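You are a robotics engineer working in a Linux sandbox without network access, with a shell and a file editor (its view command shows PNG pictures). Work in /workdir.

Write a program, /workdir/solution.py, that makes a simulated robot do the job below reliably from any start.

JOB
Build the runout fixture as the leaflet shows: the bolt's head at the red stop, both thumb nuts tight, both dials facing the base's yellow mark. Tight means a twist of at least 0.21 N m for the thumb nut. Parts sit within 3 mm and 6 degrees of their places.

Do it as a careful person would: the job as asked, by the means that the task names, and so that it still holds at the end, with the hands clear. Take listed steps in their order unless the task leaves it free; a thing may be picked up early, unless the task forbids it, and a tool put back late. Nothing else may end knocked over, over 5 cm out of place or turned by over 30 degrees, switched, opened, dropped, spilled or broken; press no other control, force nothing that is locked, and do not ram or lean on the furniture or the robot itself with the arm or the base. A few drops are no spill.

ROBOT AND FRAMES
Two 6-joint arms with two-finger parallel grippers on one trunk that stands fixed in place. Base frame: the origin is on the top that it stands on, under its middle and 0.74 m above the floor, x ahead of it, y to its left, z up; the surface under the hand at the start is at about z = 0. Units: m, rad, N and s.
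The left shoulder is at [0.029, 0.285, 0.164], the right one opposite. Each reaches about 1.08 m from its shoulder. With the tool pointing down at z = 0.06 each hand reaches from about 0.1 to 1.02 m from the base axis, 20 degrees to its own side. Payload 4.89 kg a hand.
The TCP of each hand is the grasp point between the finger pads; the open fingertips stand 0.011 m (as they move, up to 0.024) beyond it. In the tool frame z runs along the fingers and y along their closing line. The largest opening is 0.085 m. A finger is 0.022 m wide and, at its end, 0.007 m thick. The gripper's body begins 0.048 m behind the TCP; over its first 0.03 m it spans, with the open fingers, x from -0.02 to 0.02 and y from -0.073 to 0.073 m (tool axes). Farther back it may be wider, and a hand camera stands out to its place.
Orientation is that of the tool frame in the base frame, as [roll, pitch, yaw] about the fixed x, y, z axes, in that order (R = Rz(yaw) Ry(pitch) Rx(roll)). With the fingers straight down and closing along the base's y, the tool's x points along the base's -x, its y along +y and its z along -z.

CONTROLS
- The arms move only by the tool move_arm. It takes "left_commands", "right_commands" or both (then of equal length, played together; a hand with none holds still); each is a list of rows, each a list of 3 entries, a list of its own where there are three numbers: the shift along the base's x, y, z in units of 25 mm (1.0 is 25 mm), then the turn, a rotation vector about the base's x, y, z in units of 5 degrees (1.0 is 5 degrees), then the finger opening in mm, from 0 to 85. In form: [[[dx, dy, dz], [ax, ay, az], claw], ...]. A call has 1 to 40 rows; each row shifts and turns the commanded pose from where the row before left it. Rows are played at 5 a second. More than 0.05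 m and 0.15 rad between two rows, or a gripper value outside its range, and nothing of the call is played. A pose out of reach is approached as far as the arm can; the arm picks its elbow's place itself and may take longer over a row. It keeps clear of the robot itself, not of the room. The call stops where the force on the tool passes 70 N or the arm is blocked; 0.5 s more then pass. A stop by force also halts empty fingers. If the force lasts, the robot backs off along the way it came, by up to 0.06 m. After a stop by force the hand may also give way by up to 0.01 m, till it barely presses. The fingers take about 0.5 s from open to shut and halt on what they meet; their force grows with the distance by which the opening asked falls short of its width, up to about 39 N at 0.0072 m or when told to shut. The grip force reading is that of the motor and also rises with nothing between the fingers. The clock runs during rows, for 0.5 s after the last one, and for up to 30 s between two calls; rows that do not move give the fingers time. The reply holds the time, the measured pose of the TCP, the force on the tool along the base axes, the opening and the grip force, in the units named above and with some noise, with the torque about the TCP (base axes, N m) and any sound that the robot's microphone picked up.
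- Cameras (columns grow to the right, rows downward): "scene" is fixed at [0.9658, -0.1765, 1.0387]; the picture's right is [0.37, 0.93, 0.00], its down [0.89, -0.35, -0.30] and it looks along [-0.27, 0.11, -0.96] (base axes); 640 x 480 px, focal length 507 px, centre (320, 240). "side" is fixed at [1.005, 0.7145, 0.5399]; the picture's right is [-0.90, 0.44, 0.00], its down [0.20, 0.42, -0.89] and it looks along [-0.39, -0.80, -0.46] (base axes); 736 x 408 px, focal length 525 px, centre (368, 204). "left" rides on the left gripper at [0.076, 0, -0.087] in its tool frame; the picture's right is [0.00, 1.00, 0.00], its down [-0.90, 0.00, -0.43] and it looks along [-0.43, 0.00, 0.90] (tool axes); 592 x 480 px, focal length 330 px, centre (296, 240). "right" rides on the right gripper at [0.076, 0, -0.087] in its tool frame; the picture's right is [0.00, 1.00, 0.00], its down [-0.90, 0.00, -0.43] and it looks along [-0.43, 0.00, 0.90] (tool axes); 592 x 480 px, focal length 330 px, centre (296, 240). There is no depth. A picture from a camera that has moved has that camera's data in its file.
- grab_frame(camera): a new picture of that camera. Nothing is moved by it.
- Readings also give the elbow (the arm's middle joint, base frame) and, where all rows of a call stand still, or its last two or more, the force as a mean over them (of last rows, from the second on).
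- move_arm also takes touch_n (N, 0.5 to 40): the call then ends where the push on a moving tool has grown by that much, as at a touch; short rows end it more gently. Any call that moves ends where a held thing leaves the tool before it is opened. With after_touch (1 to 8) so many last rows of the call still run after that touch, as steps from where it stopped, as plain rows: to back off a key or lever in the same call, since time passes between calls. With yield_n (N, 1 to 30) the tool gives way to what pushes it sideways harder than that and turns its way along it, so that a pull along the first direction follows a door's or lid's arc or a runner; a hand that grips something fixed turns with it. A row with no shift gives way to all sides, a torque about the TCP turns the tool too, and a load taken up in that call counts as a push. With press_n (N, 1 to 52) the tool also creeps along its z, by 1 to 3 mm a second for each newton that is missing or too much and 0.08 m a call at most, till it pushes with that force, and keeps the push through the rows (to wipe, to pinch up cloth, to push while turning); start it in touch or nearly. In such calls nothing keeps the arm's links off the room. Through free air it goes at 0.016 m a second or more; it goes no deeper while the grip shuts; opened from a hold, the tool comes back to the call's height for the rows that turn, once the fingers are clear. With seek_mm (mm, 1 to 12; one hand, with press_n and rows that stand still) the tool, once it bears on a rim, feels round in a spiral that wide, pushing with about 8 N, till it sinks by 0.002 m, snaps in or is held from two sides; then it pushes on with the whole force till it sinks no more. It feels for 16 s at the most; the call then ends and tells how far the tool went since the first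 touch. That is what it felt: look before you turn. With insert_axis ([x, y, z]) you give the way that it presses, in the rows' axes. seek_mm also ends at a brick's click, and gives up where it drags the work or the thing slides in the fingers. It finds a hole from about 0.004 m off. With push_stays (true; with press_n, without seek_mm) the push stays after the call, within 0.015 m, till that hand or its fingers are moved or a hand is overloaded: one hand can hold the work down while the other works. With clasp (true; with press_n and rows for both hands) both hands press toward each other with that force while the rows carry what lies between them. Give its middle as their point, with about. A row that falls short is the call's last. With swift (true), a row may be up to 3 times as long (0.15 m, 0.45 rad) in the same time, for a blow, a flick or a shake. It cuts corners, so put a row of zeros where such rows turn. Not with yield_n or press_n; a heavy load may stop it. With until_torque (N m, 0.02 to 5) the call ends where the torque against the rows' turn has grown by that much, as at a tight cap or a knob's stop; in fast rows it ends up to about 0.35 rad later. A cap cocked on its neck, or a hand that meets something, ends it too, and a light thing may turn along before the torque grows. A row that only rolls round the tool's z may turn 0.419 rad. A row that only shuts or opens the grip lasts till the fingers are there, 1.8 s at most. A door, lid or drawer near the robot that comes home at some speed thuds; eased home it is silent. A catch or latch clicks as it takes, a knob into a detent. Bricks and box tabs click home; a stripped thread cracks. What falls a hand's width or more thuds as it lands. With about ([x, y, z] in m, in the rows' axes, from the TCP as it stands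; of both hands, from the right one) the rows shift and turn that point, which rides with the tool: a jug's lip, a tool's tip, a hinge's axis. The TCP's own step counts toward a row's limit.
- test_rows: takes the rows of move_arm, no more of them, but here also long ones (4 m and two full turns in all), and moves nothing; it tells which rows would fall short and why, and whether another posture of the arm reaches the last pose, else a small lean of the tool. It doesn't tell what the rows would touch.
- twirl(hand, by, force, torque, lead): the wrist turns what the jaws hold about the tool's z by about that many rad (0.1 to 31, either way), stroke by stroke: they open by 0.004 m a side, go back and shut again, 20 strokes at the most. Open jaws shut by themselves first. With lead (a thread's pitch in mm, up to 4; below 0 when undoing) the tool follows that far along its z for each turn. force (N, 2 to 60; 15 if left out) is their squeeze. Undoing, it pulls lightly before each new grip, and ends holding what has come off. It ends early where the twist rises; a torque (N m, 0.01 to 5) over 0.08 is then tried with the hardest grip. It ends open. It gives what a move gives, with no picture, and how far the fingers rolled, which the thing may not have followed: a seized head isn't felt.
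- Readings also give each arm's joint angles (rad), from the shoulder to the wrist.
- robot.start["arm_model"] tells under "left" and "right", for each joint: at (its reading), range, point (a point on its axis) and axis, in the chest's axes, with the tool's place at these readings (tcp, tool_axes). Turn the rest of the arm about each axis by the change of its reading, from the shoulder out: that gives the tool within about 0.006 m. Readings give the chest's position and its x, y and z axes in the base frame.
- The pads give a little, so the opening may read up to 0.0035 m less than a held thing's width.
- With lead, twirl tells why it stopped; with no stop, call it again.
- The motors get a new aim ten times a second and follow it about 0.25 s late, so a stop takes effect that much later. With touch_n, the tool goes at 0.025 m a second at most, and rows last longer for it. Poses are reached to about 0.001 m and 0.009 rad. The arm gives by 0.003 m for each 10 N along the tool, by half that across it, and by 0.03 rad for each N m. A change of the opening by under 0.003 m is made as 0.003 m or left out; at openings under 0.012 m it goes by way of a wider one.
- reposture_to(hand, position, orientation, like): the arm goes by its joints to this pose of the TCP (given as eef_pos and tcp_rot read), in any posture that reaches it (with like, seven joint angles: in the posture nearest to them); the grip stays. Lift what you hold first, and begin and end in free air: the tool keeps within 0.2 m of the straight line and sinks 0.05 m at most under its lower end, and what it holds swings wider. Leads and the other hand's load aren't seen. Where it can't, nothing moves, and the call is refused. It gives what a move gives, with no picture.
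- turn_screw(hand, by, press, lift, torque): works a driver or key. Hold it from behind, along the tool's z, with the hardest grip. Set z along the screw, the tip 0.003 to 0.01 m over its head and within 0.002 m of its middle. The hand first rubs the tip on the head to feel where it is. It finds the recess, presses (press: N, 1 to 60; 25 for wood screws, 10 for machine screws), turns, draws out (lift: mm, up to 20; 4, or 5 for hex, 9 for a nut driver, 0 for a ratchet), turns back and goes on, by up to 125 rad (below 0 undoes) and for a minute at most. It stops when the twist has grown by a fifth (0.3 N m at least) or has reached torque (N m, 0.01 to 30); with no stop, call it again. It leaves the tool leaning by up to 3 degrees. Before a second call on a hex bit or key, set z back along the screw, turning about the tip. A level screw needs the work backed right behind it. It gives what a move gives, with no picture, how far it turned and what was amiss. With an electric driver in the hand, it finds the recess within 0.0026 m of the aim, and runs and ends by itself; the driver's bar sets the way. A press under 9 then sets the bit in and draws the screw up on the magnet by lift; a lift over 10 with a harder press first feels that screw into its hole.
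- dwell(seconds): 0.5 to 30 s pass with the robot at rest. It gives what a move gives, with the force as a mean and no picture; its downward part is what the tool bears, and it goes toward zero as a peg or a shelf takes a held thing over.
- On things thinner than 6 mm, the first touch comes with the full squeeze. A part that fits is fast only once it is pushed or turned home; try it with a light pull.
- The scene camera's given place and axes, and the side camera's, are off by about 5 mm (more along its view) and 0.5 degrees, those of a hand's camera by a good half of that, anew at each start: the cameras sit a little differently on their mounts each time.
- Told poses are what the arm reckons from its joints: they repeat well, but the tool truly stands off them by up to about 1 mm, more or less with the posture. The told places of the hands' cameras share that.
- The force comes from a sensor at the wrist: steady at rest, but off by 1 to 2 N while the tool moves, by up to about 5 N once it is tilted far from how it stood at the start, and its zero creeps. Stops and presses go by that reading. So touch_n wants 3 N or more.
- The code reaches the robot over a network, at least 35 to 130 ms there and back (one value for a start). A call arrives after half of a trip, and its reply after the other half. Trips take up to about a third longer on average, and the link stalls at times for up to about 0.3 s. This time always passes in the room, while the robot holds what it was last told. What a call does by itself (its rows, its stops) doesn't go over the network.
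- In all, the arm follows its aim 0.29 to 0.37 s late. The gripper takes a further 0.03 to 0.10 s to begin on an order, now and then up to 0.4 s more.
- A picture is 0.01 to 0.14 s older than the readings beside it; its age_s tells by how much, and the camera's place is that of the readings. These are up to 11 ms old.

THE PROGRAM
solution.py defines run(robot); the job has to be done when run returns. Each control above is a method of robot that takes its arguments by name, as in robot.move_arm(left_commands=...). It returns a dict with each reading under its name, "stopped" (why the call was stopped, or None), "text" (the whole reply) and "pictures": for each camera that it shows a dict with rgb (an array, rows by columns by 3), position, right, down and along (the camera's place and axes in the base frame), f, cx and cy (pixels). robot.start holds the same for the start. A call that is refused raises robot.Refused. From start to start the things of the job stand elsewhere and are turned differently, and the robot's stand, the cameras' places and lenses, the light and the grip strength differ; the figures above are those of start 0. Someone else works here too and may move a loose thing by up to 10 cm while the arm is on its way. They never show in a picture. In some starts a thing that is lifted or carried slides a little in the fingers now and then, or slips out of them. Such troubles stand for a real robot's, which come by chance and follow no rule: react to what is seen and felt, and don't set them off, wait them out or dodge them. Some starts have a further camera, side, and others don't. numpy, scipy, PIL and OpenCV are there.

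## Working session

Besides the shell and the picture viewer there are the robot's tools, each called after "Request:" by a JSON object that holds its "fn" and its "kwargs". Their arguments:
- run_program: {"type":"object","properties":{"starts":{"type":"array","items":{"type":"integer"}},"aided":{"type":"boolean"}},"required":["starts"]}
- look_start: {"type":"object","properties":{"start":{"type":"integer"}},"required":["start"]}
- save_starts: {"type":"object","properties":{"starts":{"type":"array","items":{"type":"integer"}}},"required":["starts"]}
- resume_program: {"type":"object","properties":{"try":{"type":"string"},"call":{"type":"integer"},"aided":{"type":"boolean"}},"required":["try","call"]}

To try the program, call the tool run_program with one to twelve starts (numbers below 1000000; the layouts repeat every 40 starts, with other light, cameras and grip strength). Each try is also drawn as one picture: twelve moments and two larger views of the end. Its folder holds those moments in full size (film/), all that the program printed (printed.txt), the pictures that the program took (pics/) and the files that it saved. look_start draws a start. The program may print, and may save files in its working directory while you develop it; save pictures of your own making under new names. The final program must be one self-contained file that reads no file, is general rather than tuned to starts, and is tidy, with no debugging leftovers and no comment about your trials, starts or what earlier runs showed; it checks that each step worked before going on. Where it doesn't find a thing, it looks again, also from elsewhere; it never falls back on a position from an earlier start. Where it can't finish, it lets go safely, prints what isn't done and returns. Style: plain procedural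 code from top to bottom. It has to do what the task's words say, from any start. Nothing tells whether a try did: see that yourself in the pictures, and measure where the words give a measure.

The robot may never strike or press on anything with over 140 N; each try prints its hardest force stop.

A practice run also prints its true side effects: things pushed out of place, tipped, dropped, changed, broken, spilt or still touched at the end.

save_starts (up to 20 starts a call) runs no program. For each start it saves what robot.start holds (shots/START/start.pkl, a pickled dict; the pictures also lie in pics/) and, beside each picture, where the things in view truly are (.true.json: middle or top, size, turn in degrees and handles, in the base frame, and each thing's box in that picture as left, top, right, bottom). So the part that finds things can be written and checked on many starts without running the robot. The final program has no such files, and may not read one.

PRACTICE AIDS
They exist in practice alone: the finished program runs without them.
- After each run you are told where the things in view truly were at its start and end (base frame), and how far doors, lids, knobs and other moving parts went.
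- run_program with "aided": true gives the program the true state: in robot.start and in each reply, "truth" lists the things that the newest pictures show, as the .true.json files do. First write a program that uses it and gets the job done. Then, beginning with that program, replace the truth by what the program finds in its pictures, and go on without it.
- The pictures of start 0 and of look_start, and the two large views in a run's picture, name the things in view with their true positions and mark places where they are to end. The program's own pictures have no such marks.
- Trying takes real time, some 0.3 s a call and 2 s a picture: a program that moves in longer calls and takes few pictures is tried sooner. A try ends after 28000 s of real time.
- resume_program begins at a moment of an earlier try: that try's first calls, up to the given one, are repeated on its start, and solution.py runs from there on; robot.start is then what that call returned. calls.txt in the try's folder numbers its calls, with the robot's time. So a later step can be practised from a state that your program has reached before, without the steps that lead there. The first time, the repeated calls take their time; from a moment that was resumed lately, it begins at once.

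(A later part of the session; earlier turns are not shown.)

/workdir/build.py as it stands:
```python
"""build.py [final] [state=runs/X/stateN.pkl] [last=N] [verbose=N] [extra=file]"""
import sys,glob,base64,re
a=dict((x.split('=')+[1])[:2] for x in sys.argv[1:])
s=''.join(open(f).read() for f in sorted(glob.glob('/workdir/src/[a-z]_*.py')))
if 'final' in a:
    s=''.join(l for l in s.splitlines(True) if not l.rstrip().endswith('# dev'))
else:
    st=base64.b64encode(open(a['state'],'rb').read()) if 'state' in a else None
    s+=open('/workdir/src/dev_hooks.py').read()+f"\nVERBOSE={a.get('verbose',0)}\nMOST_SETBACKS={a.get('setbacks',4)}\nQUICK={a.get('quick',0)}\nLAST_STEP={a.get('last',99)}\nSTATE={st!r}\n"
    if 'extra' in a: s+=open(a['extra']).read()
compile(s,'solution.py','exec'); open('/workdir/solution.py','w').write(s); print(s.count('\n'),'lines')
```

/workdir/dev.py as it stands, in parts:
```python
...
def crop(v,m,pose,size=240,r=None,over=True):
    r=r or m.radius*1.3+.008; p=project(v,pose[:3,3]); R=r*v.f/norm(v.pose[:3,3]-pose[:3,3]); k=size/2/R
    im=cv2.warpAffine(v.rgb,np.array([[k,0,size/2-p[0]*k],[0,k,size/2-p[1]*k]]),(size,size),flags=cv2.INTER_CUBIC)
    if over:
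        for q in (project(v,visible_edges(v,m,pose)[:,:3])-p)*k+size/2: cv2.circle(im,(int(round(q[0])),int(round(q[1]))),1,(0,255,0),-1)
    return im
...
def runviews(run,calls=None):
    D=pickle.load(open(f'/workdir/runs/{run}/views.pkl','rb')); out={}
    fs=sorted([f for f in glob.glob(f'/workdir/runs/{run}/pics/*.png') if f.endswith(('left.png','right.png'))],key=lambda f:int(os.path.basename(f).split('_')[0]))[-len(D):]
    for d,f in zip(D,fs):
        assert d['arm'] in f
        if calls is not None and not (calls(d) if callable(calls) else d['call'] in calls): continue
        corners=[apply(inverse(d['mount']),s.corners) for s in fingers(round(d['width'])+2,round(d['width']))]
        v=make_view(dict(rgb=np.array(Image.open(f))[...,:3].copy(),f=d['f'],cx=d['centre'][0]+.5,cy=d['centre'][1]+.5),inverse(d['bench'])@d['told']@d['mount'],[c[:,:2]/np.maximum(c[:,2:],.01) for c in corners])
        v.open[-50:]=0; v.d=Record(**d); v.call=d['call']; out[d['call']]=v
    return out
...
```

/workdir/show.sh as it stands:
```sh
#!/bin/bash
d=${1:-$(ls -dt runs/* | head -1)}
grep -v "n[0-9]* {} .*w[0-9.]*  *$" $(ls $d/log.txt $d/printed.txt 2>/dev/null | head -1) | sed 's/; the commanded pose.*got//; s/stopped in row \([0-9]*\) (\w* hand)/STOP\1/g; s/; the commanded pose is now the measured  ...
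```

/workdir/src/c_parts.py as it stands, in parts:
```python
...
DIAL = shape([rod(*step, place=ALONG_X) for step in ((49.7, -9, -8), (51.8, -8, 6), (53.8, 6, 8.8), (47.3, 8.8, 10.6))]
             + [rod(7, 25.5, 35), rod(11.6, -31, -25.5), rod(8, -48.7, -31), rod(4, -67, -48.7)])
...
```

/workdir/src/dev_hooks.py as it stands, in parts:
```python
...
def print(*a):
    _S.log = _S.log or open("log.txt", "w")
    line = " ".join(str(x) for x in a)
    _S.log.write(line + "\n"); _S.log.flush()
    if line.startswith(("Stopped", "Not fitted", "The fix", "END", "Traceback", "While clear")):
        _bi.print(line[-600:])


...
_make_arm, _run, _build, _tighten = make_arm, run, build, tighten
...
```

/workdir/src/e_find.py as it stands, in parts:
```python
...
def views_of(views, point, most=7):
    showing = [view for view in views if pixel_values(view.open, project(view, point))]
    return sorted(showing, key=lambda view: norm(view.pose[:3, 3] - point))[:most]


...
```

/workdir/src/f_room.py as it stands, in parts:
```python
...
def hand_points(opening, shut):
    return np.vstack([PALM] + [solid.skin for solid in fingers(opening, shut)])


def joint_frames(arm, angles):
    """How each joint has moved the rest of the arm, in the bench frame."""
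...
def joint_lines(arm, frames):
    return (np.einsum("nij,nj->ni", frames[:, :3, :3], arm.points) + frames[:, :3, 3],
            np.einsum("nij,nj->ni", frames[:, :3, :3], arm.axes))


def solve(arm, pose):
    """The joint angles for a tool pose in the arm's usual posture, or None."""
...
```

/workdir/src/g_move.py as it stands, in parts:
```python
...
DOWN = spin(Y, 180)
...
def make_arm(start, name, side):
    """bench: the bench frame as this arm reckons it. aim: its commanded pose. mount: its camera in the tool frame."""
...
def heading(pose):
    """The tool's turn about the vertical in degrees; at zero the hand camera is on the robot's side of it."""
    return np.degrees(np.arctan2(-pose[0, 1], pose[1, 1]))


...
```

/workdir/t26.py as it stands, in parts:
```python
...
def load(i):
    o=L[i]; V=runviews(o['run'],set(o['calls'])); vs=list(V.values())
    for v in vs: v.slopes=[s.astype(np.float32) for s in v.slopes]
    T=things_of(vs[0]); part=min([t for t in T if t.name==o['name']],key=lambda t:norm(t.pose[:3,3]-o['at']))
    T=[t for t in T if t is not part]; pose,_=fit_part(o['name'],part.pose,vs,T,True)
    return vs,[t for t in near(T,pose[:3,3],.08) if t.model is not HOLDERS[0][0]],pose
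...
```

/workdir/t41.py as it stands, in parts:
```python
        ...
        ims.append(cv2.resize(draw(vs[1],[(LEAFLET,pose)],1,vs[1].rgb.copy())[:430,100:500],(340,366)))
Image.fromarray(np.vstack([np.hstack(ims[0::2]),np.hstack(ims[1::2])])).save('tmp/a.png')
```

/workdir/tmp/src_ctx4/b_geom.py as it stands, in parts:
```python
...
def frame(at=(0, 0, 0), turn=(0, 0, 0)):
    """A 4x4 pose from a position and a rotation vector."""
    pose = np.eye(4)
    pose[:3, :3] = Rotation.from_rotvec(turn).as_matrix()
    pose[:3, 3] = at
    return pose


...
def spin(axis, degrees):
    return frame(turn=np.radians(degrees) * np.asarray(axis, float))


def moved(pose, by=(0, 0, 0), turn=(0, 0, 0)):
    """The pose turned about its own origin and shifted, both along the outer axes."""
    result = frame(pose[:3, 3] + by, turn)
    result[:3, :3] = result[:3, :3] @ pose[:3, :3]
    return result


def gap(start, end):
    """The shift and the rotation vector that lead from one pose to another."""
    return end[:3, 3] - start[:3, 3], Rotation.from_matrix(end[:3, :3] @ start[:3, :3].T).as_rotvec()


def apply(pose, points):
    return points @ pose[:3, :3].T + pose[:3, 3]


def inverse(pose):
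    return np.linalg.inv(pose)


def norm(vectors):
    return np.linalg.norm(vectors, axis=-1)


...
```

```bash
cd /workdir; ./show.sh runs/023_start9 200 | awk '/done 4/{f=1} f' | head -60; ./show.sh runs/023_start3 330 | grep -B28 -A8 "did not get"
```

```text
CHECKPOINT call 253 done 4 t412 cpu77 missing []
 #259 t419 located riser at[ 44.1 -266.3 16. ] d[ 0.3 -0.1 -0. ] r[-0. -0. -0.] s0.62
plan riser right True 0.8 0.0 0.0 30 46 46 [ 0. -0. 20.]
 #261 t422 glance riser at[ 43.9 -266.1 16. ] d[-0.3 0.2 0. ] r[ 0. 0. -0.2] s0.58
 #262 t424 r n4 {'touch_n': 6} at[ 43.8 -267.5 35.5] err[-0.4 -1.2 -0.5] F[ 0. -0.5 1.1] T[11. 1. 4.] g0.0 w46.4 
 #267 t431 slide riser at[ 0.7 -0. 19.6] d[0. 0. 0.] r[0. 0. 0.] s0.58
 #268 t434 r n9 {'touch_n': 4} at[ 0.4 -61.5 55.8] err[-0.4 0.5 3.2] F[-0.4 0.4 -1.5] T[-2. -6. 1.] g35.7 w30.0 STOP9: touch 
 #268 t434 lowered riser at[ 0.4 -61.5 55.8] d[-0.4 0.5 0.2] r[-0. 0.2 -0.1] s0.00
 #272 t437 glance riser at[ -0.2 -61.5 35.9] d[ 0.2 -0.1 0. ] r[0. 0. 0.5] s0.48
CHECKPOINT call 272 done 5 t437 cpu79 missing []
 #278 t445 located riser at[ 63.4 -413.1 6. ] d[-0.6 0.1 -0. ] r[-0. 0. 0.1] s0.54
plan riser right True 0.7 0.0 0.0 30 46 46 [ 0. -0. 20.]
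 #280 t447 glance riser at[ 63.4 -413.1 6. ] d[0. 0. 0.] r[-0. -0. -0.1] s0.55
 #281 t449 r n5 {'touch_n': 6} at[ 63.5 -413.2 25.9] err[ 0.1 -0.1 -0.1] F[ 0.9 -0.5 1.6] T[ 9. 16. 3.] g0.1 w46.4 
 #285 t454 r n17 {} at[ 26.4 -137.5 93.3] err[ 27.1 -199.4 5.4] F[0.4 0. 0. ] T[4. 8. 5.] g28.9 w0.0 STOP10: the held thing left the tool STOP10: the held thing left the tool
Trying again: the riser slipped out of the fingers.
 (at #285 t454)
 #298 t471 found riser at[ 39.2 -216.6 16. ] d[0. 0. 0.] r[0. 0. 0.] s0.60 up[0. 0. 1.]
CHECKPOINT call 298 done 5 t471 cpu84 missing []
 #304 t480 located dowel at[-19.7 62.9 35.3] d[0.3 0.9 0.3] r[ -4.2 1.8 133.2] s0.40
 #310 t486 located dowel at[20.5 61.9 35.2] d[ 0.5 -0.1 0.2] r[ 1.5 0.6 -138.2] s0.39
 #316 t492 located riser at[ -0.1 -61.6 35. ] d[-0.1 0.4 -1. ] r[-1.3 0.1 -0. ] s0.56
Trying again: the riser leaves no room for the fingers.
 (at #316 t492)
 #329 t510 found riser at[ 38.8 -217. 16. ] d[0. 0. 0.] r[0. 0. 0.] s0.54 up[0. 0. 1.]
CHECKPOINT call 329 done 5 t510 cpu91 missing []
Trying again: the riser leaves no room for the fingers.
 (at #329 t510)
 #342 t530 found riser at[ 38.8 -217. 16. ] d[0. 0. 0.] r[0. 0. 0.] s0.55 up[0. 0. 1.]
CHECKPOINT call 342 done 5 t530 cpu95 missing []
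Trying again: the riser leaves no room for the fingers.
 (at #342 t530)
 #355 t550 found riser at[ 38.7 -216.9 16. ] d[0. 0. 0.] r[0. 0. 0.] s0.51 up[0. 0. 1.]
CHECKPOINT call 355 done 5 t550 cpu99 missing []
Trying again: the riser leaves no room for the fingers.
 (at #355 t550)
 #368 t570 found riser at[ 39. -216.9 16. ] d[0. 0. 0.] r[0. 0. 0.] s0.48 up[0. 0. 1.]
CHECKPOINT call 368 done 5 t570 cpu103 missing []
Trying again: the riser leaves no room for the fingers.
 (at #368 t570)
 #381 t590 found riser at[ 38.8 -217. 16. ] d[0. 0. 0.] r[0. 0. 0.] s0.45 up[0. 0. 1.]
CHECKPOINT call 381 done 5 t590 cpu110 missing []
Trying again: the riser leaves no room for the fingers.
 (at #381 t590)
 #394 t613 found riser at[ 38.9 -217. 16. ] d[0. 0. 0.] r[0. 0. 0.] s0.41 up[ 0. -0. 1.]
CHECKPOINT call 394 done 5 t613 cpu116 missing []
Trying again: the riser leaves no room for the fingers.
 (at #394 t613)
CHECKPOINT call 407 done 5 t636 cpu126 missing ['riser']
CHECKPOINT call 456 done 5 t700 cpu148 missing ['riser']
 #469 t738 found riser at[ 38.8 -216.9 16. ] d[0. 0. 0.] r[0. 0. 0.] s0.42 up[0. 0. 1.]
CHECKPOINT call 469 done 5 t738 cpu154 missing []
Trying again: the riser leaves no room for the fingers.
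 (at #469 t738)
Stopped: dev: too many setbacks.
 #472 t752 r n13 {'touch_n': 6} at[-189.7 -332.2 141. ] err[ 1.3 0.1 -0.8] F[0.8 0.8 1.1] T[-7. -9. 14.] g0.1 w84.7 
 #473 t759 r n29 {'touch_n': 12} at[-189.4 -190.1 141.4] err[ 1.6 1. -0.4] F[0.9 0.1 0.7] T[-2. -8. 11.] g0.2 w84.7 
 #476 t765 located leaflet at[-95.4 29.5 0. ] d[ 2.1 -1.8 0. ] r[0. 0. 0.2] s0.44
TRUE dowel pin [20.1 61.6 35.2] 0 23
TRUE dowel pin [-19.9 62.7 35.2] 3 152
 #389 t617 l n8 {'press_n': 9, 'yield_n': 1.5} at[ 0.3 -130.7 95.3] err[ -0.8 0.1 -11.2] F[ 1. -1.1 7. ] T[-8. -8. 4.] g38.0 w20.0 
 #389 t617 pressed column at[ 0.3 -130.7 95.3] d[ 0.3 -0.3 -0.3] r[ 0.1 -0.2 0. ] s0.00
 #394 t624 l n3 {'touch_n': 4} at[ -0.2 -129.7 152. ] err[-0.2 0.3 -0.2] F[-0.2 0.1 0.4] T[-3. -4. 2.] g29.8 w0.0 
 #395 t626 l n7 {'press_n': 20, 'yield_n': 1.5} at[ -0.1 -129.7 151.9] err[-0. 0.2 -0.3] F[ 0.1 0.6 17.7] T[4. 0. 0.] g27.6 w0.0 
 #395 t626 pushed column at[ -0.1 -129.7 151.9] d[-0.1 0.3 -0.3] r[-0.1 -0.1 -0.1] s20.00
 #397 t627 glance column at[ -0. -130. 72.7] d[-0. -0. 0.] r[ 0. 0. -1.7] s0.49
CHECKPOINT call 397 done 11 t627 cpu91 missing []
 #403 t635 located column at[169.8 197. 65. ] d[ 0.4 -0.1 0. ] r[-0. 0. 0.1] s0.47
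plan column left True 0.3 0.0 0.0 20 36 36 [ 0. 0. 21.]
 #405 t638 glance column at[169.8 197.1 65. ] d[-0.1 0.2 0. ] r[-0. -0. -2.3] s0.45
 #406 t642 l n14 {'touch_n': 6} at[169.5 197.2 86.2] err[-0.3 0.2 -0.1] F[0.1 0.2 0.2] T[-4. 2. 2.] g0.0 w35.9 
 #410 t647 l n10 {} at[ 1.5 128.3 120.8] err[ 1.5 -1.9 6.6] F[ 1.3 -6.7 16.1] T[-14. -15. -2.] g38.0 w9.2 
Trying again: the column has turned in the fingers.
 (at #410 t647)
 #411 t650 l n7 {} at[ -0.1 130.2 184.3] err[-1.6 1.9 -6.5] F[ 0.1 -0.2 -1.2] T[0. 0. 0.] g38.2 w9.2 
 #413 t653 l n14 {'touch_n': 4} at[173.4 119.8 121.8] err[ 0.4 0.3 50.6] F[ 0.2 -0.1 -1.1] T[-8. -2. 0.] g37.7 w9.2 STOP3: touch 
 #421 t662 located bridge at[104.9 0.1 24. ] d[-0.2 -0.2 0. ] r[-0. 0. -0.1] s0.66
 #421 t662 located column at[173.4 116.7 91. ] d[ 0. -2.8 -9.6] r[-22.7 -3.2 -0.9] s0.18
Trying again: the column is not where it was.
 (at #421 t662)
 #434 t684 found column at[177.6 109.4 20. ] d[0. 0. 0.] r[0. 0. 0.] s0.49 up[ 1. -0. -0.]
CHECKPOINT call 434 done 11 t684 cpu101 missing []
 #440 t695 located bridge at[105. 0.2 24. ] d[0.1 0. 0. ] r[-0. -0. 0.] s0.69
 #440 t695 located column at[176.3 138. 20. ] d[-1.3 28.6 -0. ] r[179.9 6.2 -0. ] s0.44
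plan column left False 6.6 45.0 45.0 20 36 36 [-8. 0. 31.]
 #442 t700 glance column at[176. 135.9 20. ] d[-0.3 -2.1 0. ] r[0. 0. 0.4] s0.43
 #443 t702 l n6 {'touch_n': 6} at[175.6 166.1 36.1] err[-0.1 0.8 -0.4] F[0.2 1.1 0.4] T[-7. 1. -3.] g0.0 w36.5 
 #447 t711 l n28 {} at[173.2 -19.7 115.1] err[ 0.2 -3.5 13.9] F[-5.1 -1.4 35.6] T[49. 31. 2.] g37.9 w20.0 
Trying again: the left arm did not get there (it fell short).
 (at #447 t711)
 #448 t714 l n8 {} at[173.3 -17. 170.7] err[ 0.1 2.7 -14.4] F[-0.4 -0.2 -2.3] T[10. -5. -4.] g38.0 w20.0 
 #450 t717 l n14 {'touch_n': 4} at[ 172.4 -135.1 115.6] err[-0.6 0.3 37.4] F[-1.2 0.2 0.1] T[11. -7. -8.] g38.2 w20.0 STOP6: touch 
 #458 t728 located column at[ 172.6 -120.4 63.9] d[ 0. -1.6 -23.6] r[-179.7 -0.2 -0.9] s0.46
 #465 t744 located column at[ 172.6 -119.6 64.1] d[-0.1 0.7 0.1] r[-0.3 0.3 0.4] s0.46
plan column right False 11.6 45.0 45.0 20 36 36 [-14. 0. 10.]
 #467 t748 glance column at[ 172.7 -122.1 64.1] d[ 0.1 -2.5 0. ] r[-0. -0. 0.4] s0.39
 #468 t753 r n19 {'touch_n': 6} at[ 172.7 -103.9 61.8] err[ 0.3 -0.7 0.4] F[ 1.8 0.9 -0.6] T[-14. 22. -15.] g0.0 w36.5 
```

```bash
cd /workdir; grep -E "CHECKPOINT|found|Trying" runs/023_start10/log.txt | cut -c1-150 | head -70; ls runs/023_start10/film | head -20
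```

```text
  #79 t105 found stop at[ -35.1 -262.4   42. ] d[0. 0. 0.] r[0. 0. 0.] s0.67 up[-0.  0.  1.]
  #79 t105 found bridge at[104.8   0.   24. ] d[0. 0. 0.] r[0. 0. 0.] s0.64 up[-0. -0.  1.]
  #79 t105 found bolt at[175.3  -0.2  26. ] d[0. 0. 0.] r[0. 0. 0.] s0.45 up[0. 0. 1.]
  #79 t105 found washer at[ 98.  265.3  20. ] d[0. 0. 0.] r[0. 0. 0.] s0.49 up[ 0. -0.  1.]
  #79 t105 found column at[168.8 196.2  65. ] d[0. 0. 0.] r[0. 0. 0.] s0.39 up[0. 0. 1.]
  #79 t105 found dowel at[ -58.1 -206.4   27. ] d[0. 0. 0.] r[0. 0. 0.] s0.61 up[-0.  0.  1.]
  #79 t105 found vee at[ 205.9 -239.4   24. ] d[0. 0. 0.] r[0. 0. 0.] s0.66 up[0. 0. 1.]
  #79 t105 found dowel at[  -0.2 -273.4   27. ] d[0. 0. 0.] r[0. 0. 0.] s0.59 up[-0.  0.  1.]
  #79 t105 found riser at[  60.  -262.3   16. ] d[0. 0. 0.] r[0. 0. 0.] s0.72 up[ 0. -0.  1.]
  #79 t105 found vee at[  50.8 -425.4   14. ] d[0. 0. 0.] r[0. 0. 0.] s0.63 up[ 0. -0.  1.]
  #79 t105 found dowel at[ 133.8 -393.5   17. ] d[0. 0. 0.] r[0. 0. 0.] s0.56 up[0. 0. 1.]
  #79 t105 found riser at[-206.7 -287.     6. ] d[0. 0. 0.] r[0. 0. 0.] s0.65 up[-0.  0.  1.]
  #79 t105 found dowel at[  74.9 -178.2   27. ] d[0. 0. 0.] r[0. 0. 0.] s0.45 up[ 0. -0.  1.]
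  #79 t105 found nut at[125.8 321.4  18. ] d[0. 0. 0.] r[0. 0. 0.] s0.47 up[-0. -0.  1.]
  #79 t105 found nut at[ 37.5 368.5  13.7] d[0. 0. 0.] r[-0.  0. -0.] s0.49 up[-0.8  0.   0.6]
  #79 t105 found dial at[173.2 359.2  20.6] d[0. 0. 0.] r[0. 0. 0.] s0.37 up[-1. -0. -0.]
  #79 t105 found washer at[168.  264.9  20. ] d[0. 0. 0.] r[0. 0. 0.] s0.44 up[0. 0. 1.]
CHECKPOINT call 79 done 0 t105 cpu74 missing ['column', 'dial']
CHECKPOINT call 107 done 0 t180 cpu84 missing ['column', 'dial']
CHECKPOINT call 132 done 1 t221 cpu86 missing ['column', 'dial']
CHECKPOINT call 157 done 2 t255 cpu88 missing ['column', 'dial']
CHECKPOINT call 181 done 3 t289 cpu91 missing ['column', 'dial']
CHECKPOINT call 199 done 3 t323 cpu94 missing ['column', 'dial']
CHECKPOINT call 205 done 3 t342 cpu96 missing ['column', 'dial']
CHECKPOINT call 233 done 4 t387 cpu98 missing ['column', 'dial']
CHECKPOINT call 253 done 5 t413 cpu100 missing ['column', 'dial']
CHECKPOINT call 273 done 6 t439 cpu102 missing ['column', 'dial']
CHECKPOINT call 293 done 7 t469 cpu104 missing ['column', 'dial']
CHECKPOINT call 312 done 8 t497 cpu106 missing ['column', 'dial']
CHECKPOINT call 336 done 9 t530 cpu108 missing ['column', 'dial']
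CHECKPOINT call 355 done 10 t557 cpu111 missing ['column', 'dial']
CHECKPOINT call 382 done 11 t607 cpu114 missing ['column', 'dial']
CHECKPOINT call 432 done 11 t674 cpu177 missing ['column', 'dial']
CHECKPOINT call 482 done 11 t770 cpu234 missing ['column', 'dial']
  #532 t866 found column at[ 243.  -116.3   72.7] d[0. 0. 0.] r[0. 0. 0.] s0.39 up[-0.8  0.4 -0.3]
  #532 t866 found dial at[-218.5 -444.1   53.8] d[0. 0. 0.] r[0. 0. 0.] s0.33 up[-0.7  0.3  0.7]
CHECKPOINT call 532 done 11 t866 cpu291 missing []
Trying again: the right arm did not get there (it fell short).
Trying again: the right arm did not get there (it fell short).
Trying again: the right arm did not get there (it fell short).
Trying again: the dial is not where it was.
Trying again: the right arm did not get there (it fell short).
Trying again: the right arm did not get there (it fell short).
Trying again: the right arm did not get there (it fell short).
Trying again: the right arm did not get there (it fell short).
Trying again: the right arm did not get there (it fell short).
00_0s.png
01_38s.png
02_66s.png
03_102s.png
04_191s.png
05_238s.png
06_336s.png
07_416s.png
08_574s.png
09_804s.png
10_901s.png
11_981s.png
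```

View /workdir/runs/023_start10/film.png

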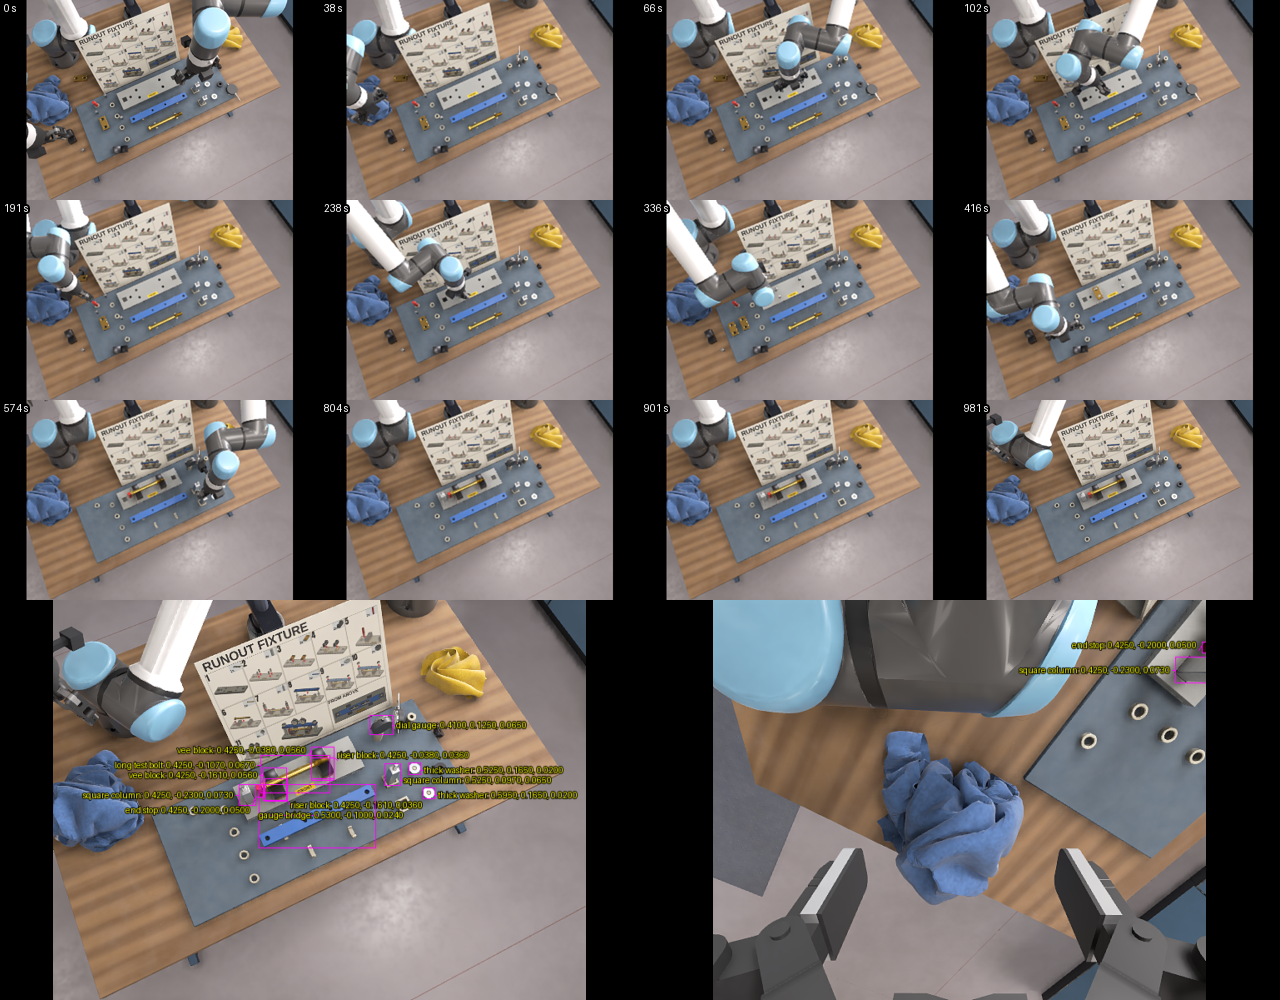

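```bash
cd /workdir; grep -h calibrated runs/023_start*/log.txt; cat > t48.py <<'E'
from dev import *
run=sys.argv[1]; pts=[np.array(p.split(','),float)/1000 for p in sys.argv[3:]]
lo,hi=map(int,sys.argv[2].split('-'))
D=pickle.load(open(f'runs/{run}/views.pkl','rb')); fin={d['arm']:(d['bench'],d['mount']) for d in D if d['call']<200}
V=runviews(run,lambda d:lo<=d['call']<=hi)
for v in V.values(): b,m=fin[v.d.arm]; v.pose=inverse(b)@v.d.told@m
rows=[]
for p in pts:
    W=views_of(list(V.values()),p); row=[]
    for v in W:
        im=crop(v,DIAL,frame(p),240,.07,False); cv2.putText(im,f'{v.call}{v.d.arm[0]}',(3,14),0,.5,(255,255,0),1); row.append(im)
    rows.append(np.hstack(row+[row[0]*0]*(7-len(row))))
Image.fromarray(np.vstack(rows)).save('tmp/a.png')
E
python t48.py 023_start10 1-79 100,197,65 -40,290,20 170,197,65
```

```text
calibrated right [ 0.4  0.1 -0. ] [-3.2  1.2  3.1  3.9 -6.2  2.2] 0.7106353972682211
calibrated left [0.4 0.1 0. ] [-3.9 -2.3  4.1 -2.8  1.  -1.9] 0.706309122819415
calibrated right [ 0.4 -0.1 -0. ] [ 2.5  1.6  0.   6.6 -1.4  0.6] 0.7899997631687137
calibrated left [ 0.4 -0.1 -0. ] [ 0.4 -1.8  1.2  5.1  6.5  9.2] 0.6846255873571363
calibrated right [ 0.4  0.1 -0. ] [-1.2 -1.6  0.9 -1.2 -0.9 -5.2] 0.706264601537995
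calibrated left [ 0.4  0.1 -0. ] [0.8 0.9 0.8 5.6 2.3 1.9] 0.7244631474631552
calibrated right [ 0.4 -0.1 -0. ] [ 1.8 -1.4 -0.6  0.7 -0.4  0.1] 0.7744073189276338
calibrated left [ 0.4 -0.1 -0. ] [-2.2 -1.8  6.5 -5.8 -0.7 -4.6] 0.7134475519095818
calibrated right [ 0.4  0.1 -0. ] [-0.2 -0.8  3.2  1.1  0.2  3.7] 0.7126422143580415
calibrated left [ 0.4  0.1 -0. ] [-1.3  0.9 -0.7  6.2  1.8 -3.7] 0.778717054231754
calibrated right [0.4 0.1 0. ] [ 2.2 -0.7 -0.3 -2.8  1.7 -3.8] 0.7329113750694807
calibrated left [ 0.4  0.1 -0. ] [ 0.9 -1.2  2.8  0.2 -2.   0.8] 0.7530422742838234
calibrated right [0.4 0.1 0. ] [-0.3  1.2 -1.6  1.9  4.6 -0.9] 0.7349695872650213
calibrated left [0.4 0.1 0. ] [-5.9  1.  -0.6 -1.4 -1.3 -2.3] 0.6940025751915493
calibrated right [ 0.4  0.1 -0. ] [-2.1  1.4 -0.6 -4.  -3.7 -5.6] 0.7160665663056204
calibrated left [ 0.4  0.1 -0. ] [ 4.7 -3.1 -3.9 -5.5 -0.2 -5.9] 0.7378683668038424
```

View /workdir/tmp/a.png

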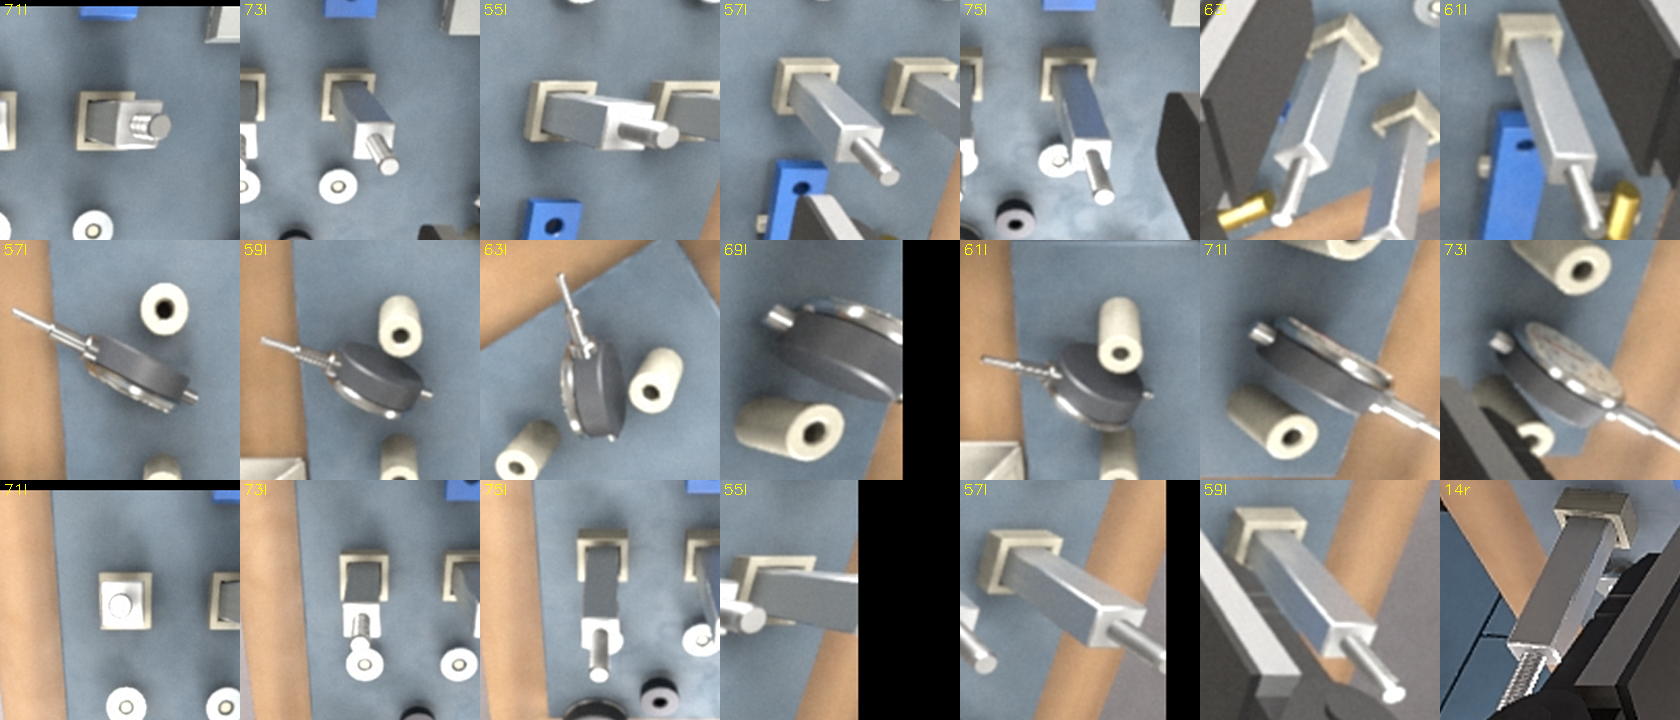

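```bash
cd /workdir; grep -E "located (column|dial|washer)" runs/023_start10/log.txt | cut -c1-150; sed -n 1,12p runs/023_start10/calls.txt | cut -c1-300; grep -E "^ *53[6-9]|^ *56[01]" runs/023_start10/calls.txt | cut -c1-400; python - <<'E'
from dev import *
r=tools.load(0); m=r['arm_model']['right']
np.set_printoptions(precision=3)
for k in m: print(k,np.array(m[k]))
D=pickle.load(open('runs/023_start10/views.pkl','rb'))
for d in D[-6:]: print(d['call'],d['arm'],d['told'][:3,3],heading(d['told']))
E
```

```text
  #85 t142 located dial at[173.6 359.9  20.6] d[0.5 0.7 0. ] r[-0.  0. -1.] s0.38
  #107 t180 located dial at[-16.  225.4  81. ] d[-0.9 -0.1 -0.4] r[0.1 0.2 1.1] s0.45
  #362 t572 located column at[168.6 197.8  65. ] d[-0.2  1.6  0. ] r[ 0.  -0.  -2.6] s0.42
  #554 t955 located dial at[-217.8 -443.9   56.7] d[0.7 0.2 2.9] r[-118.3  -73.9 -106.2] s0.15
1 4.8 s move_arm
2 8.4 s move_arm
3 8.6 s grab_frame
4 8.9 s grab_frame
5 11.4 s move_arm
6 11.5 s grab_frame
7 16.4 s move_arm
8 16.6 s grab_frame
9 18.7 s move_arm
10 18.8 s grab_frame
11 22.8 s move_arm
12 22.9 s grab_frame
536 909.2 s move_arm
537 909.3 s grab_frame
538 913.7 s move_arm
539 919.8 s move_arm
560 969.3 s move_arm
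561 970.5 s move_arm
at [ 0.09  -0.075  0.     1.738  1.663  1.571  0.09 ]
range [[-2.967  2.967]
 [-1.658  1.955]
 [ 0.     0.   ]
 [ 0.035  2.862]
 [-1.152  4.765]
 [-2.967  2.967]
 [-3.054  3.054]]
point [[ 0.06  -0.42   0.   ]
 [ 0.048 -0.283  0.   ]
 [ 0.048 -0.283  0.   ]
 [ 0.028 -0.416  0.424]
 [ 0.416 -0.381  0.388]
 [ 0.405 -0.254  0.388]
 [ 0.505 -0.245  0.288]]
axis [[ 0.     0.     1.   ]
 [-0.09   0.996  0.   ]
 [ 0.     0.     0.   ]
 [-0.09   0.996  0.   ]
 [ 0.09  -0.996  0.   ]
 [-0.996 -0.09   0.   ]
 [-0.     0.    -1.   ]]
slides [False False False False False False False]
tcp [ 0.505 -0.245  0.146]
tool_axes [[-1. -0.  0.]
 [-0.  1.  0.]
 [-0.  0. -1.]]
547 right [ 0.147 -0.61   0.142] -85.21581023278638
550 right [ 0.276 -0.6    0.153] -85.59508053837158
552 right [ 0.147 -0.61   0.141] -85.62357686597375
554 right [ 0.276 -0.414  0.133] -85.62471633118184
557 right [ 0.377 -0.515  0.182] -59.96053804221661
559 right [ 0.204 -0.615  0.183] -59.977407667850876
```

View /workdir/runs/023_start10/film/11_981s.png

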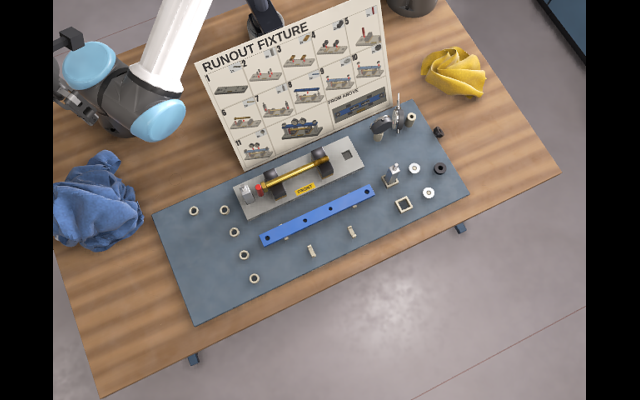

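```bash
cd /workdir; cat > tmp/x_self.py <<'E'

def run(robot):
    arm = _make_arm(robot.start, "right", -1)
    rng = np.random.default_rng(1)
    out = []
    def row(a, b):
        by, turn = gap(a, b)
        return [(by / 0.025).tolist(), (np.degrees(turn) / 5).tolist(), 85.0]
    while len(out) < 700:
        r, th = rng.uniform(0.13, 0.3), np.radians(rng.uniform(-70, 75))
        at = np.array([0.06 + r * np.cos(th), -0.42 + r * np.sin(th), rng.uniform(0.02, 0.45)])
        yaw, lean, ldir = rng.uniform(-170, 170), rng.choice([0, 0, 25, 50]), rng.uniform(0, 360)
        pose = frame(at) @ spin(Z, ldir) @ spin(Y, lean) @ spin(Z, -ldir) @ spin(Z, yaw) @ DOWN
        angles = solve(arm, pose)
        if angles is None:
            continue
        far = moved(pose, 0.2 * np.array([np.cos(th), np.sin(th), 0]))
        if solve(arm, far) is None:
            continue
        rep = robot.test_rows(right_commands=[row(arm.told, far), row(far, pose)])
        out.append((pose, angles, rep["text"]))
        if len(out) < 6: _bi.print({k: v for k, v in rep.items() if k != "pictures"})
    _pickle.dump(out, open("self.pkl", "wb"))
E
python build.py extra=tmp/x_self.py; grep -E "plan|located riser" runs/023_start10/log.txt | cut -c1-150 | sed -n 6,14p
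```

```text
1905 lines
  #187 t301 located riser at[-206.8 -287.4    6. ] d[-0.1 -0.3  0. ] r[ 0.  -0.   0.5] s0.65
plan riser right False 6.9 30.0 30.0 64 78 80 [-4.  0. 17.]
plan dowel right True 0.3 0.0 0.0 12 28 28 [ 0.  0. 21.]
  #239 t394 located riser at[  63.7 -318.2   16. ] d[ 0.1  0.2 -0.4] r[ 0.1 -0.2  0.2] s0.67
  #239 t394 located riser at[  59.9 -262.5   16. ] d[-0.1  0.   0. ] r[ 0.  -0.   0.1] s0.68
plan riser right True 0.9 0.0 0.0 30 44 46 [ 0. -0. 20.]
  #259 t420 located riser at[  63.9 -318.3   16. ] d[ 0.3 -0.1 -0. ] r[-0.   0.  -0.1] s0.67
plan riser right True 0.6 0.0 0.0 30 46 46 [ 0. -0. 20.]
plan vee right True 0.7 0.0 0.0 64 80 78 [0. 0. 7.]
```

Request:
{"fn": "run_program", "kwargs": {"starts": [0], "aided": true}}

```text
start 0: the program ran to its end; ended at 106 s after 700 calls; force stops 0; side effects: none; picture: runs/024_start0/film.png
truly, at the start (base frame, m): dowel pin middle [0.707, -0.22, 0.017], turned 122.0 degrees; dowel pin middle [0.456, -0.431, 0.006], turned 180.0 degrees; dowel pin middle [0.53, -0.245, 0.027], turned 90.0 degrees; dowel pin middle [0.556, -0.326, 0.027], turned -42.0 degrees; riser block middle [0.703, -0.33, 0.013], turned 123.0 degrees; vee block middle [0.726, -0.436, 0.015], turned -174.0 degrees; riser block middle [0.505, -0.32, 0.016], turned 10.0 degrees; vee block middle [0.342, -0.312, 0.014], turned -170.0 degrees; end stop middle [0.44, -0.312, 0.042], turned 90.0 degrees; long test bolt middle [0.65, -0.05, 0.026], turned 180.0 degrees; gauge bridge middle [0.58, -0.05, 0.024], turned 90.0 degrees; square column middle [0.645, 0.147, 0.065], turned 90.0 degrees; thick washer middle [0.645, 0.215, 0.02], turned 90.0 degrees; square column middle [0.575, 0.147, 0.065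], turned 90.0 degrees; thick washer middle [0.575, 0.215, 0.02], turned 90.0 degrees; dial gauge middle [0.693, 0.142, 0.019], turned -59.0 degrees
truly, at the end (base frame, m): dowel pin middle [0.707, -0.22, 0.017], turned 122.0 degrees; dowel pin middle [0.456, -0.431, 0.006], turned 180.0 degrees; dowel pin middle [0.53, -0.245, 0.027], turned 90.0 degrees; dowel pin middle [0.556, -0.326, 0.027], turned -42.0 degrees; riser block middle [0.703, -0.33, 0.013], turned 123.0 degrees; vee block middle [0.726, -0.436, 0.015], turned -174.0 degrees; riser block middle [0.505, -0.32, 0.016], turned 10.0 degrees; vee block middle [0.342, -0.312, 0.014], turned -170.0 degrees; end stop middle [0.44, -0.312, 0.042], turned 90.0 degrees; long test bolt middle [0.65, -0.05, 0.026], turned 180.0 degrees; gauge bridge middle [0.58, -0.05, 0.024], turned 90.0 degrees; square column middle [0.645, 0.147, 0.065], turned 90.0 degrees; thick washer middle [0.645, 0.215, 0.02], turned 90.0 degrees; square column middle [0.575, 0.147, 0.065], turned 90.0 degrees; thick washer middle [0.575, 0.215, 0.02], turned 90.0 degrees; dial gauge middle [0.693, 0.142, 0.019], turned -59.0 degrees
: 'dial gauge', 'centre': [0.693, 0.142, 0.019], 'size': [0.054, 0.019, 0.102], 'yaw': -59.0, 'tilt': 102, 'foot_top_z': [-0.004, 0.043]}]}
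{'stopped': None, 'text': 'every row is in reach', 'every row is in reach': '', 'truth': [{'name': 'dowel pin', 'centre': [0.707, -0.22, 0.017], 'size': [0.012, 0.012, 0.034], 'yaw': 122.0, 'tilt': 0, 'foot_top_z': [0.0, 0.034]}, {'name': 'dowel pin', 'centre': [0.456, -0.431, 0.006], 'size': [0.012, 0.012, 0.034], 'yaw': 180.0, 'tilt': 90, 'foot_top_z': [-0.002, 0.014]}, {'name': 'dowel pin', 'centre': [0.53, -0.245, 0.027], 'size': [0.012, 0.012, 0.034], 'yaw': 90.0, 'tilt': 0, 'foot_top_z': [0.01, 0.044]}, {'name': 'dowel pin', 'centre': [0.556, -0.326, 0.027], 'size': [0.012, 0.012, 0.034], 'yaw': -42.0, 'tilt': 0, 'foot_top_z': [0.01, 0.044]}, {'name': 'riser block', 'centre': [0.703, -0.33, 0.013], 'size': [0.03, 0.064, 0.012], 'yaw': 123.0, 'tilt': 12, 'foot_top_z': [0.0, 0.027]}, {'name': 'vee block', 'centre': [0.726, -0.436, 0.015], 'size': [0.03, 0.064, 0.028], 'yaw': -174.0, 'tilt': 90, 'foot_top_z': [0.0, 0.03]}, {'name': 'riser block', 'centre': [0.505, -0.32, 0.016], 'size': [0.03, 0.064, 0.012], 'yaw': 10.0, 'tilt': 0, 'foot_top_z': [0.01, 0.022]}, {'name': 'vee block', 'centre': [0.342, -0.312, 0.014], 'size': [0.03, 0.064, 0.028], 'yaw': -170.0, 'tilt': 0, 'foot_top_z': [0.0, 0.028]}, {'name': 'end stop', 'centre': [0.44, -0.312, 0.042], 'size': [0.014, 0.014, 0.064], 'yaw': 90.0, 'tilt': 0, 'foot_top_z': [0.01, 0.074]}, {'name': 'long test bolt', 'centre': [0.65, -0.05, 0.026], 'size': [0.024, 0.028, 0.17], 'yaw': 180.0, 'tilt': 90, 'foot_top_z': [0.013, 0.039]}, {'name': 'gauge bridge', 'centre': [0.58, -0.05, 0.024], 'size': [0.29, 0.03, 0.012], 'yaw': 90.0, 'tilt': 0, 'foot_top_z': [0.018, 0.03]}, {'name': 'square column', 'centre': [0.645, 0.147, 0.065], 'size': [0.02, 0.02, 0.11], 'yaw': 90.0, 'tilt': 0, 'foot_top_z': [0.01, 0.12]}, {'name': 'thick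 washer', 'centre': [0.645, 0.215, 0.02], 'size': [0.026, 0.026, 0.004], 'yaw': 90.0, 'tilt': 0, 'foot_top_z': [0.018, 0.022]}, {'name': 'square column', 'centre': [0.575, 0.147, 0.065], 'size': [0.02, 0.02, 0.11], 'yaw': 90.0, 'tilt': 0, 'foot_top_z': [0.01, 0.12]}, {'name': 'thick washer', 'centre': [0.575, 0.215, 0.02], 'size': [0.026, 0.026, 0.004], 'yaw': 90.0, 'tilt': 0, 'foot_top_z': [0.018, 0.022]}, {'name': 'dial gauge', 'centre': [0.693, 0.142, 0.019], 'size': [0.054, 0.019, 0.102], 'yaw': -59.0, 'tilt': 102, 'foot_top_z': [-0.004, 0.043]}]}
```

```bash
cd /workdir; cat > t49.py <<'E'
from dev import *
import collections,re
O=pickle.load(open('runs/024_start0/self.pkl','rb')); arm=make_arm(tools.load(0),'right',-1)
print(collections.Counter(re.sub(r'[\d.]+','N',t)[:150] for _,_,t in O).most_common(8))
HAND=hand_points(85,85)[::12]
def seg(P,a,b):
    t=np.clip((P-a)@(b-a)/((b-a)@(b-a)+1e-12),0,1); return norm(P-a-t[:,None]*(b-a)).min()
rows=[]
for pose,ang,t in O:
    points,axes=joint_lines(arm,joint_frames(arm,ang))
    elbow = points[3] + (points[1] - points[3]) @ axes[1] * axes[1]
    wrist = points[6] + (points[5] - points[6]) @ axes[6] * axes[6]
    H=apply(pose,HAND); W=np.vstack([np.linspace(points[4],points[5],6),np.linspace(points[5],wrist,6),np.linspace(wrist,pose[:3,3]-.12*pose[:3,2],6)])
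    f=[seg(H,points[1],elbow),seg(H,points[0],points[1]),seg(H,points[0],points[0]-.16*Z),seg(W,points[1],elbow),seg(W,points[0],points[1]),seg(H,points[3],points[4]), norm((wrist-points[0])[:2])]
    rows.append([0 if 'every row' in t else 1 if 'body' in t else 2,'row 1' in t]+f)
R=np.array(rows); np.save('tmp/self.npy',R)
print(np.bincount(R[:,0].astype(int)),R[:,1].sum())
for k,n in enumerate('hand-upper hand-housing hand-column wrist-upper wrist-housing hand-fore r'.split()):
    print(n,'ok',np.percentile(R[R[:,0]==0,k+2]*1000,[0,1,5,20]),'body',np.percentile(R[(R[:,0]==1)&(R[:,1]==0),k+2]*1000,[50,80,95,100]))
B=R[(R[:,0]==1)&(R[:,1]==0)]; print(B[np.argsort(-B[:,2:5].min(1))][:25,2:]*1000)
E
python t49.py
```

```text
[('every row is in reach', 542), ("right hand would fall short: row N (row N: the arm would meet the robot's body; short by N m and N rad; no clear posture reaches the last pose from he", 106), ('right hand would fall short: row N, N (row N: joint N at its end (N is at the shoulder); short by N m and N rad; another posture of the arm reaches th', 32), ('right hand would fall short: row N, N (row N: joint N at its end (N is at the shoulder); short by N m and N rad; no clear posture reaches the last pos', 7), ("right hand would fall short: row N (row N: the arm would meet the robot's body; short by N m and N rad; another posture of the arm reaches the last po", 5), ('right hand would fall short: row N (row N: joint N at its end (N is at the shoulder); short by N m and N rad; another posture of the arm reaches the l', 4), ('right hand would fall short: row N (row N: joint N at its end (N is at the shoulder); short by N m and N rad; no clear posture reaches the last pose f', 3), ('right hand would fall short: row N (row N: the arm would meet the other arm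; short by N m and N rad; another posture of the arm reaches the last pose)', 1)]
[542 111  47] 40.0
hand-upper ok [ 81.1  91.7 109.7 142.8] body [ 65.6  94.3 156.7 212.9]
hand-housing ok [ 81.1  87.8 106.8 136.1] body [ 62.2  90.9 155.2 206.5]
hand-column ok [ 85.  104.6 135.9 172.7] body [118.7 157.8 201.2 240.4]
wrist-upper ok [144.9 150.4 172.4 223. ] body [155.8 212.8 268.  306.3]
wrist-housing ok [144.9 162.7 183.1 227.7] body [155.8 215.8 275.2 330.1]
hand-fore ok [ 40.   70.7  91.  121.7] body [139.5 145.6 156.9 180.4]
r ok [134.1 137.5 159.2 205.4] body [169.2 194.2 249.4 311.9]
[[212.9 206.5 206.8 302.9 302.1 117.7 156.6]
 [192.3 198.4 217.3 306.3 330.1 140.5 142.3]
 [175.2 175.2 212.3 221.6 243.8 128.5 137. ]
 [162.  162.7 240.4 278.4 289.7 157.6 157.9]
 [159.3 174.5 195.5 279.5 300.4 138.9 134.4]
 [157.9 192.5 221.3 291.4 319.2 136.2 134.1]
 [152.5 147.8 171.2 266.8 278.7 140.6 138.8]
 [155.5 138.  140.6 228.2 225.1 123.5 140.4]
 [136.7 136.7 190.7 212.8 227.2 143.8 174. ]
 [133.7 133.7 178.  269.2 271.8 138.8 180.1]
 [128.1 132.  157.8 249.6 258.8 133.3 137.2]
 [125.4 125.4 184.4 221.  233.2 152.8 188.6]
 [121.6 121.6 154.  229.  229.1 139.  169.2]
 [118.1 128.  183.5 250.8 257.  138.4 144.5]
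 [113.5 113.5 178.6 227.  227.  156.1 135.5]
 [115.9 113.3 157.3 212.7 212.7 147.9 156.6]
 [104.6 110.6 180.9 243.4 247.9 137.9 146. ]
 [104.  103.2 149.  239.1 239.5 136.6 174.8]
 [ 98.7 141.9 224.1 189.1 236.6 147.9 137.3]
 [ 94.3  95.5 147.8 233.2 235.  137.6 153.7]
 [ 92.1  92.1 125.7 198.8 198.7 138.3 156.1]
 [107.8  90.9  90.3 158.1 156.6 131.1 243.5]
 [ 89.9  89.9 150.3 222.3 222.2 138.7 183.4]
 [100.7  89.  122.3 196.4 196.4 137.1 169.4]
 [ 86.9  86.9 118.9 145.5 145.4 139.9 187.5]]
```

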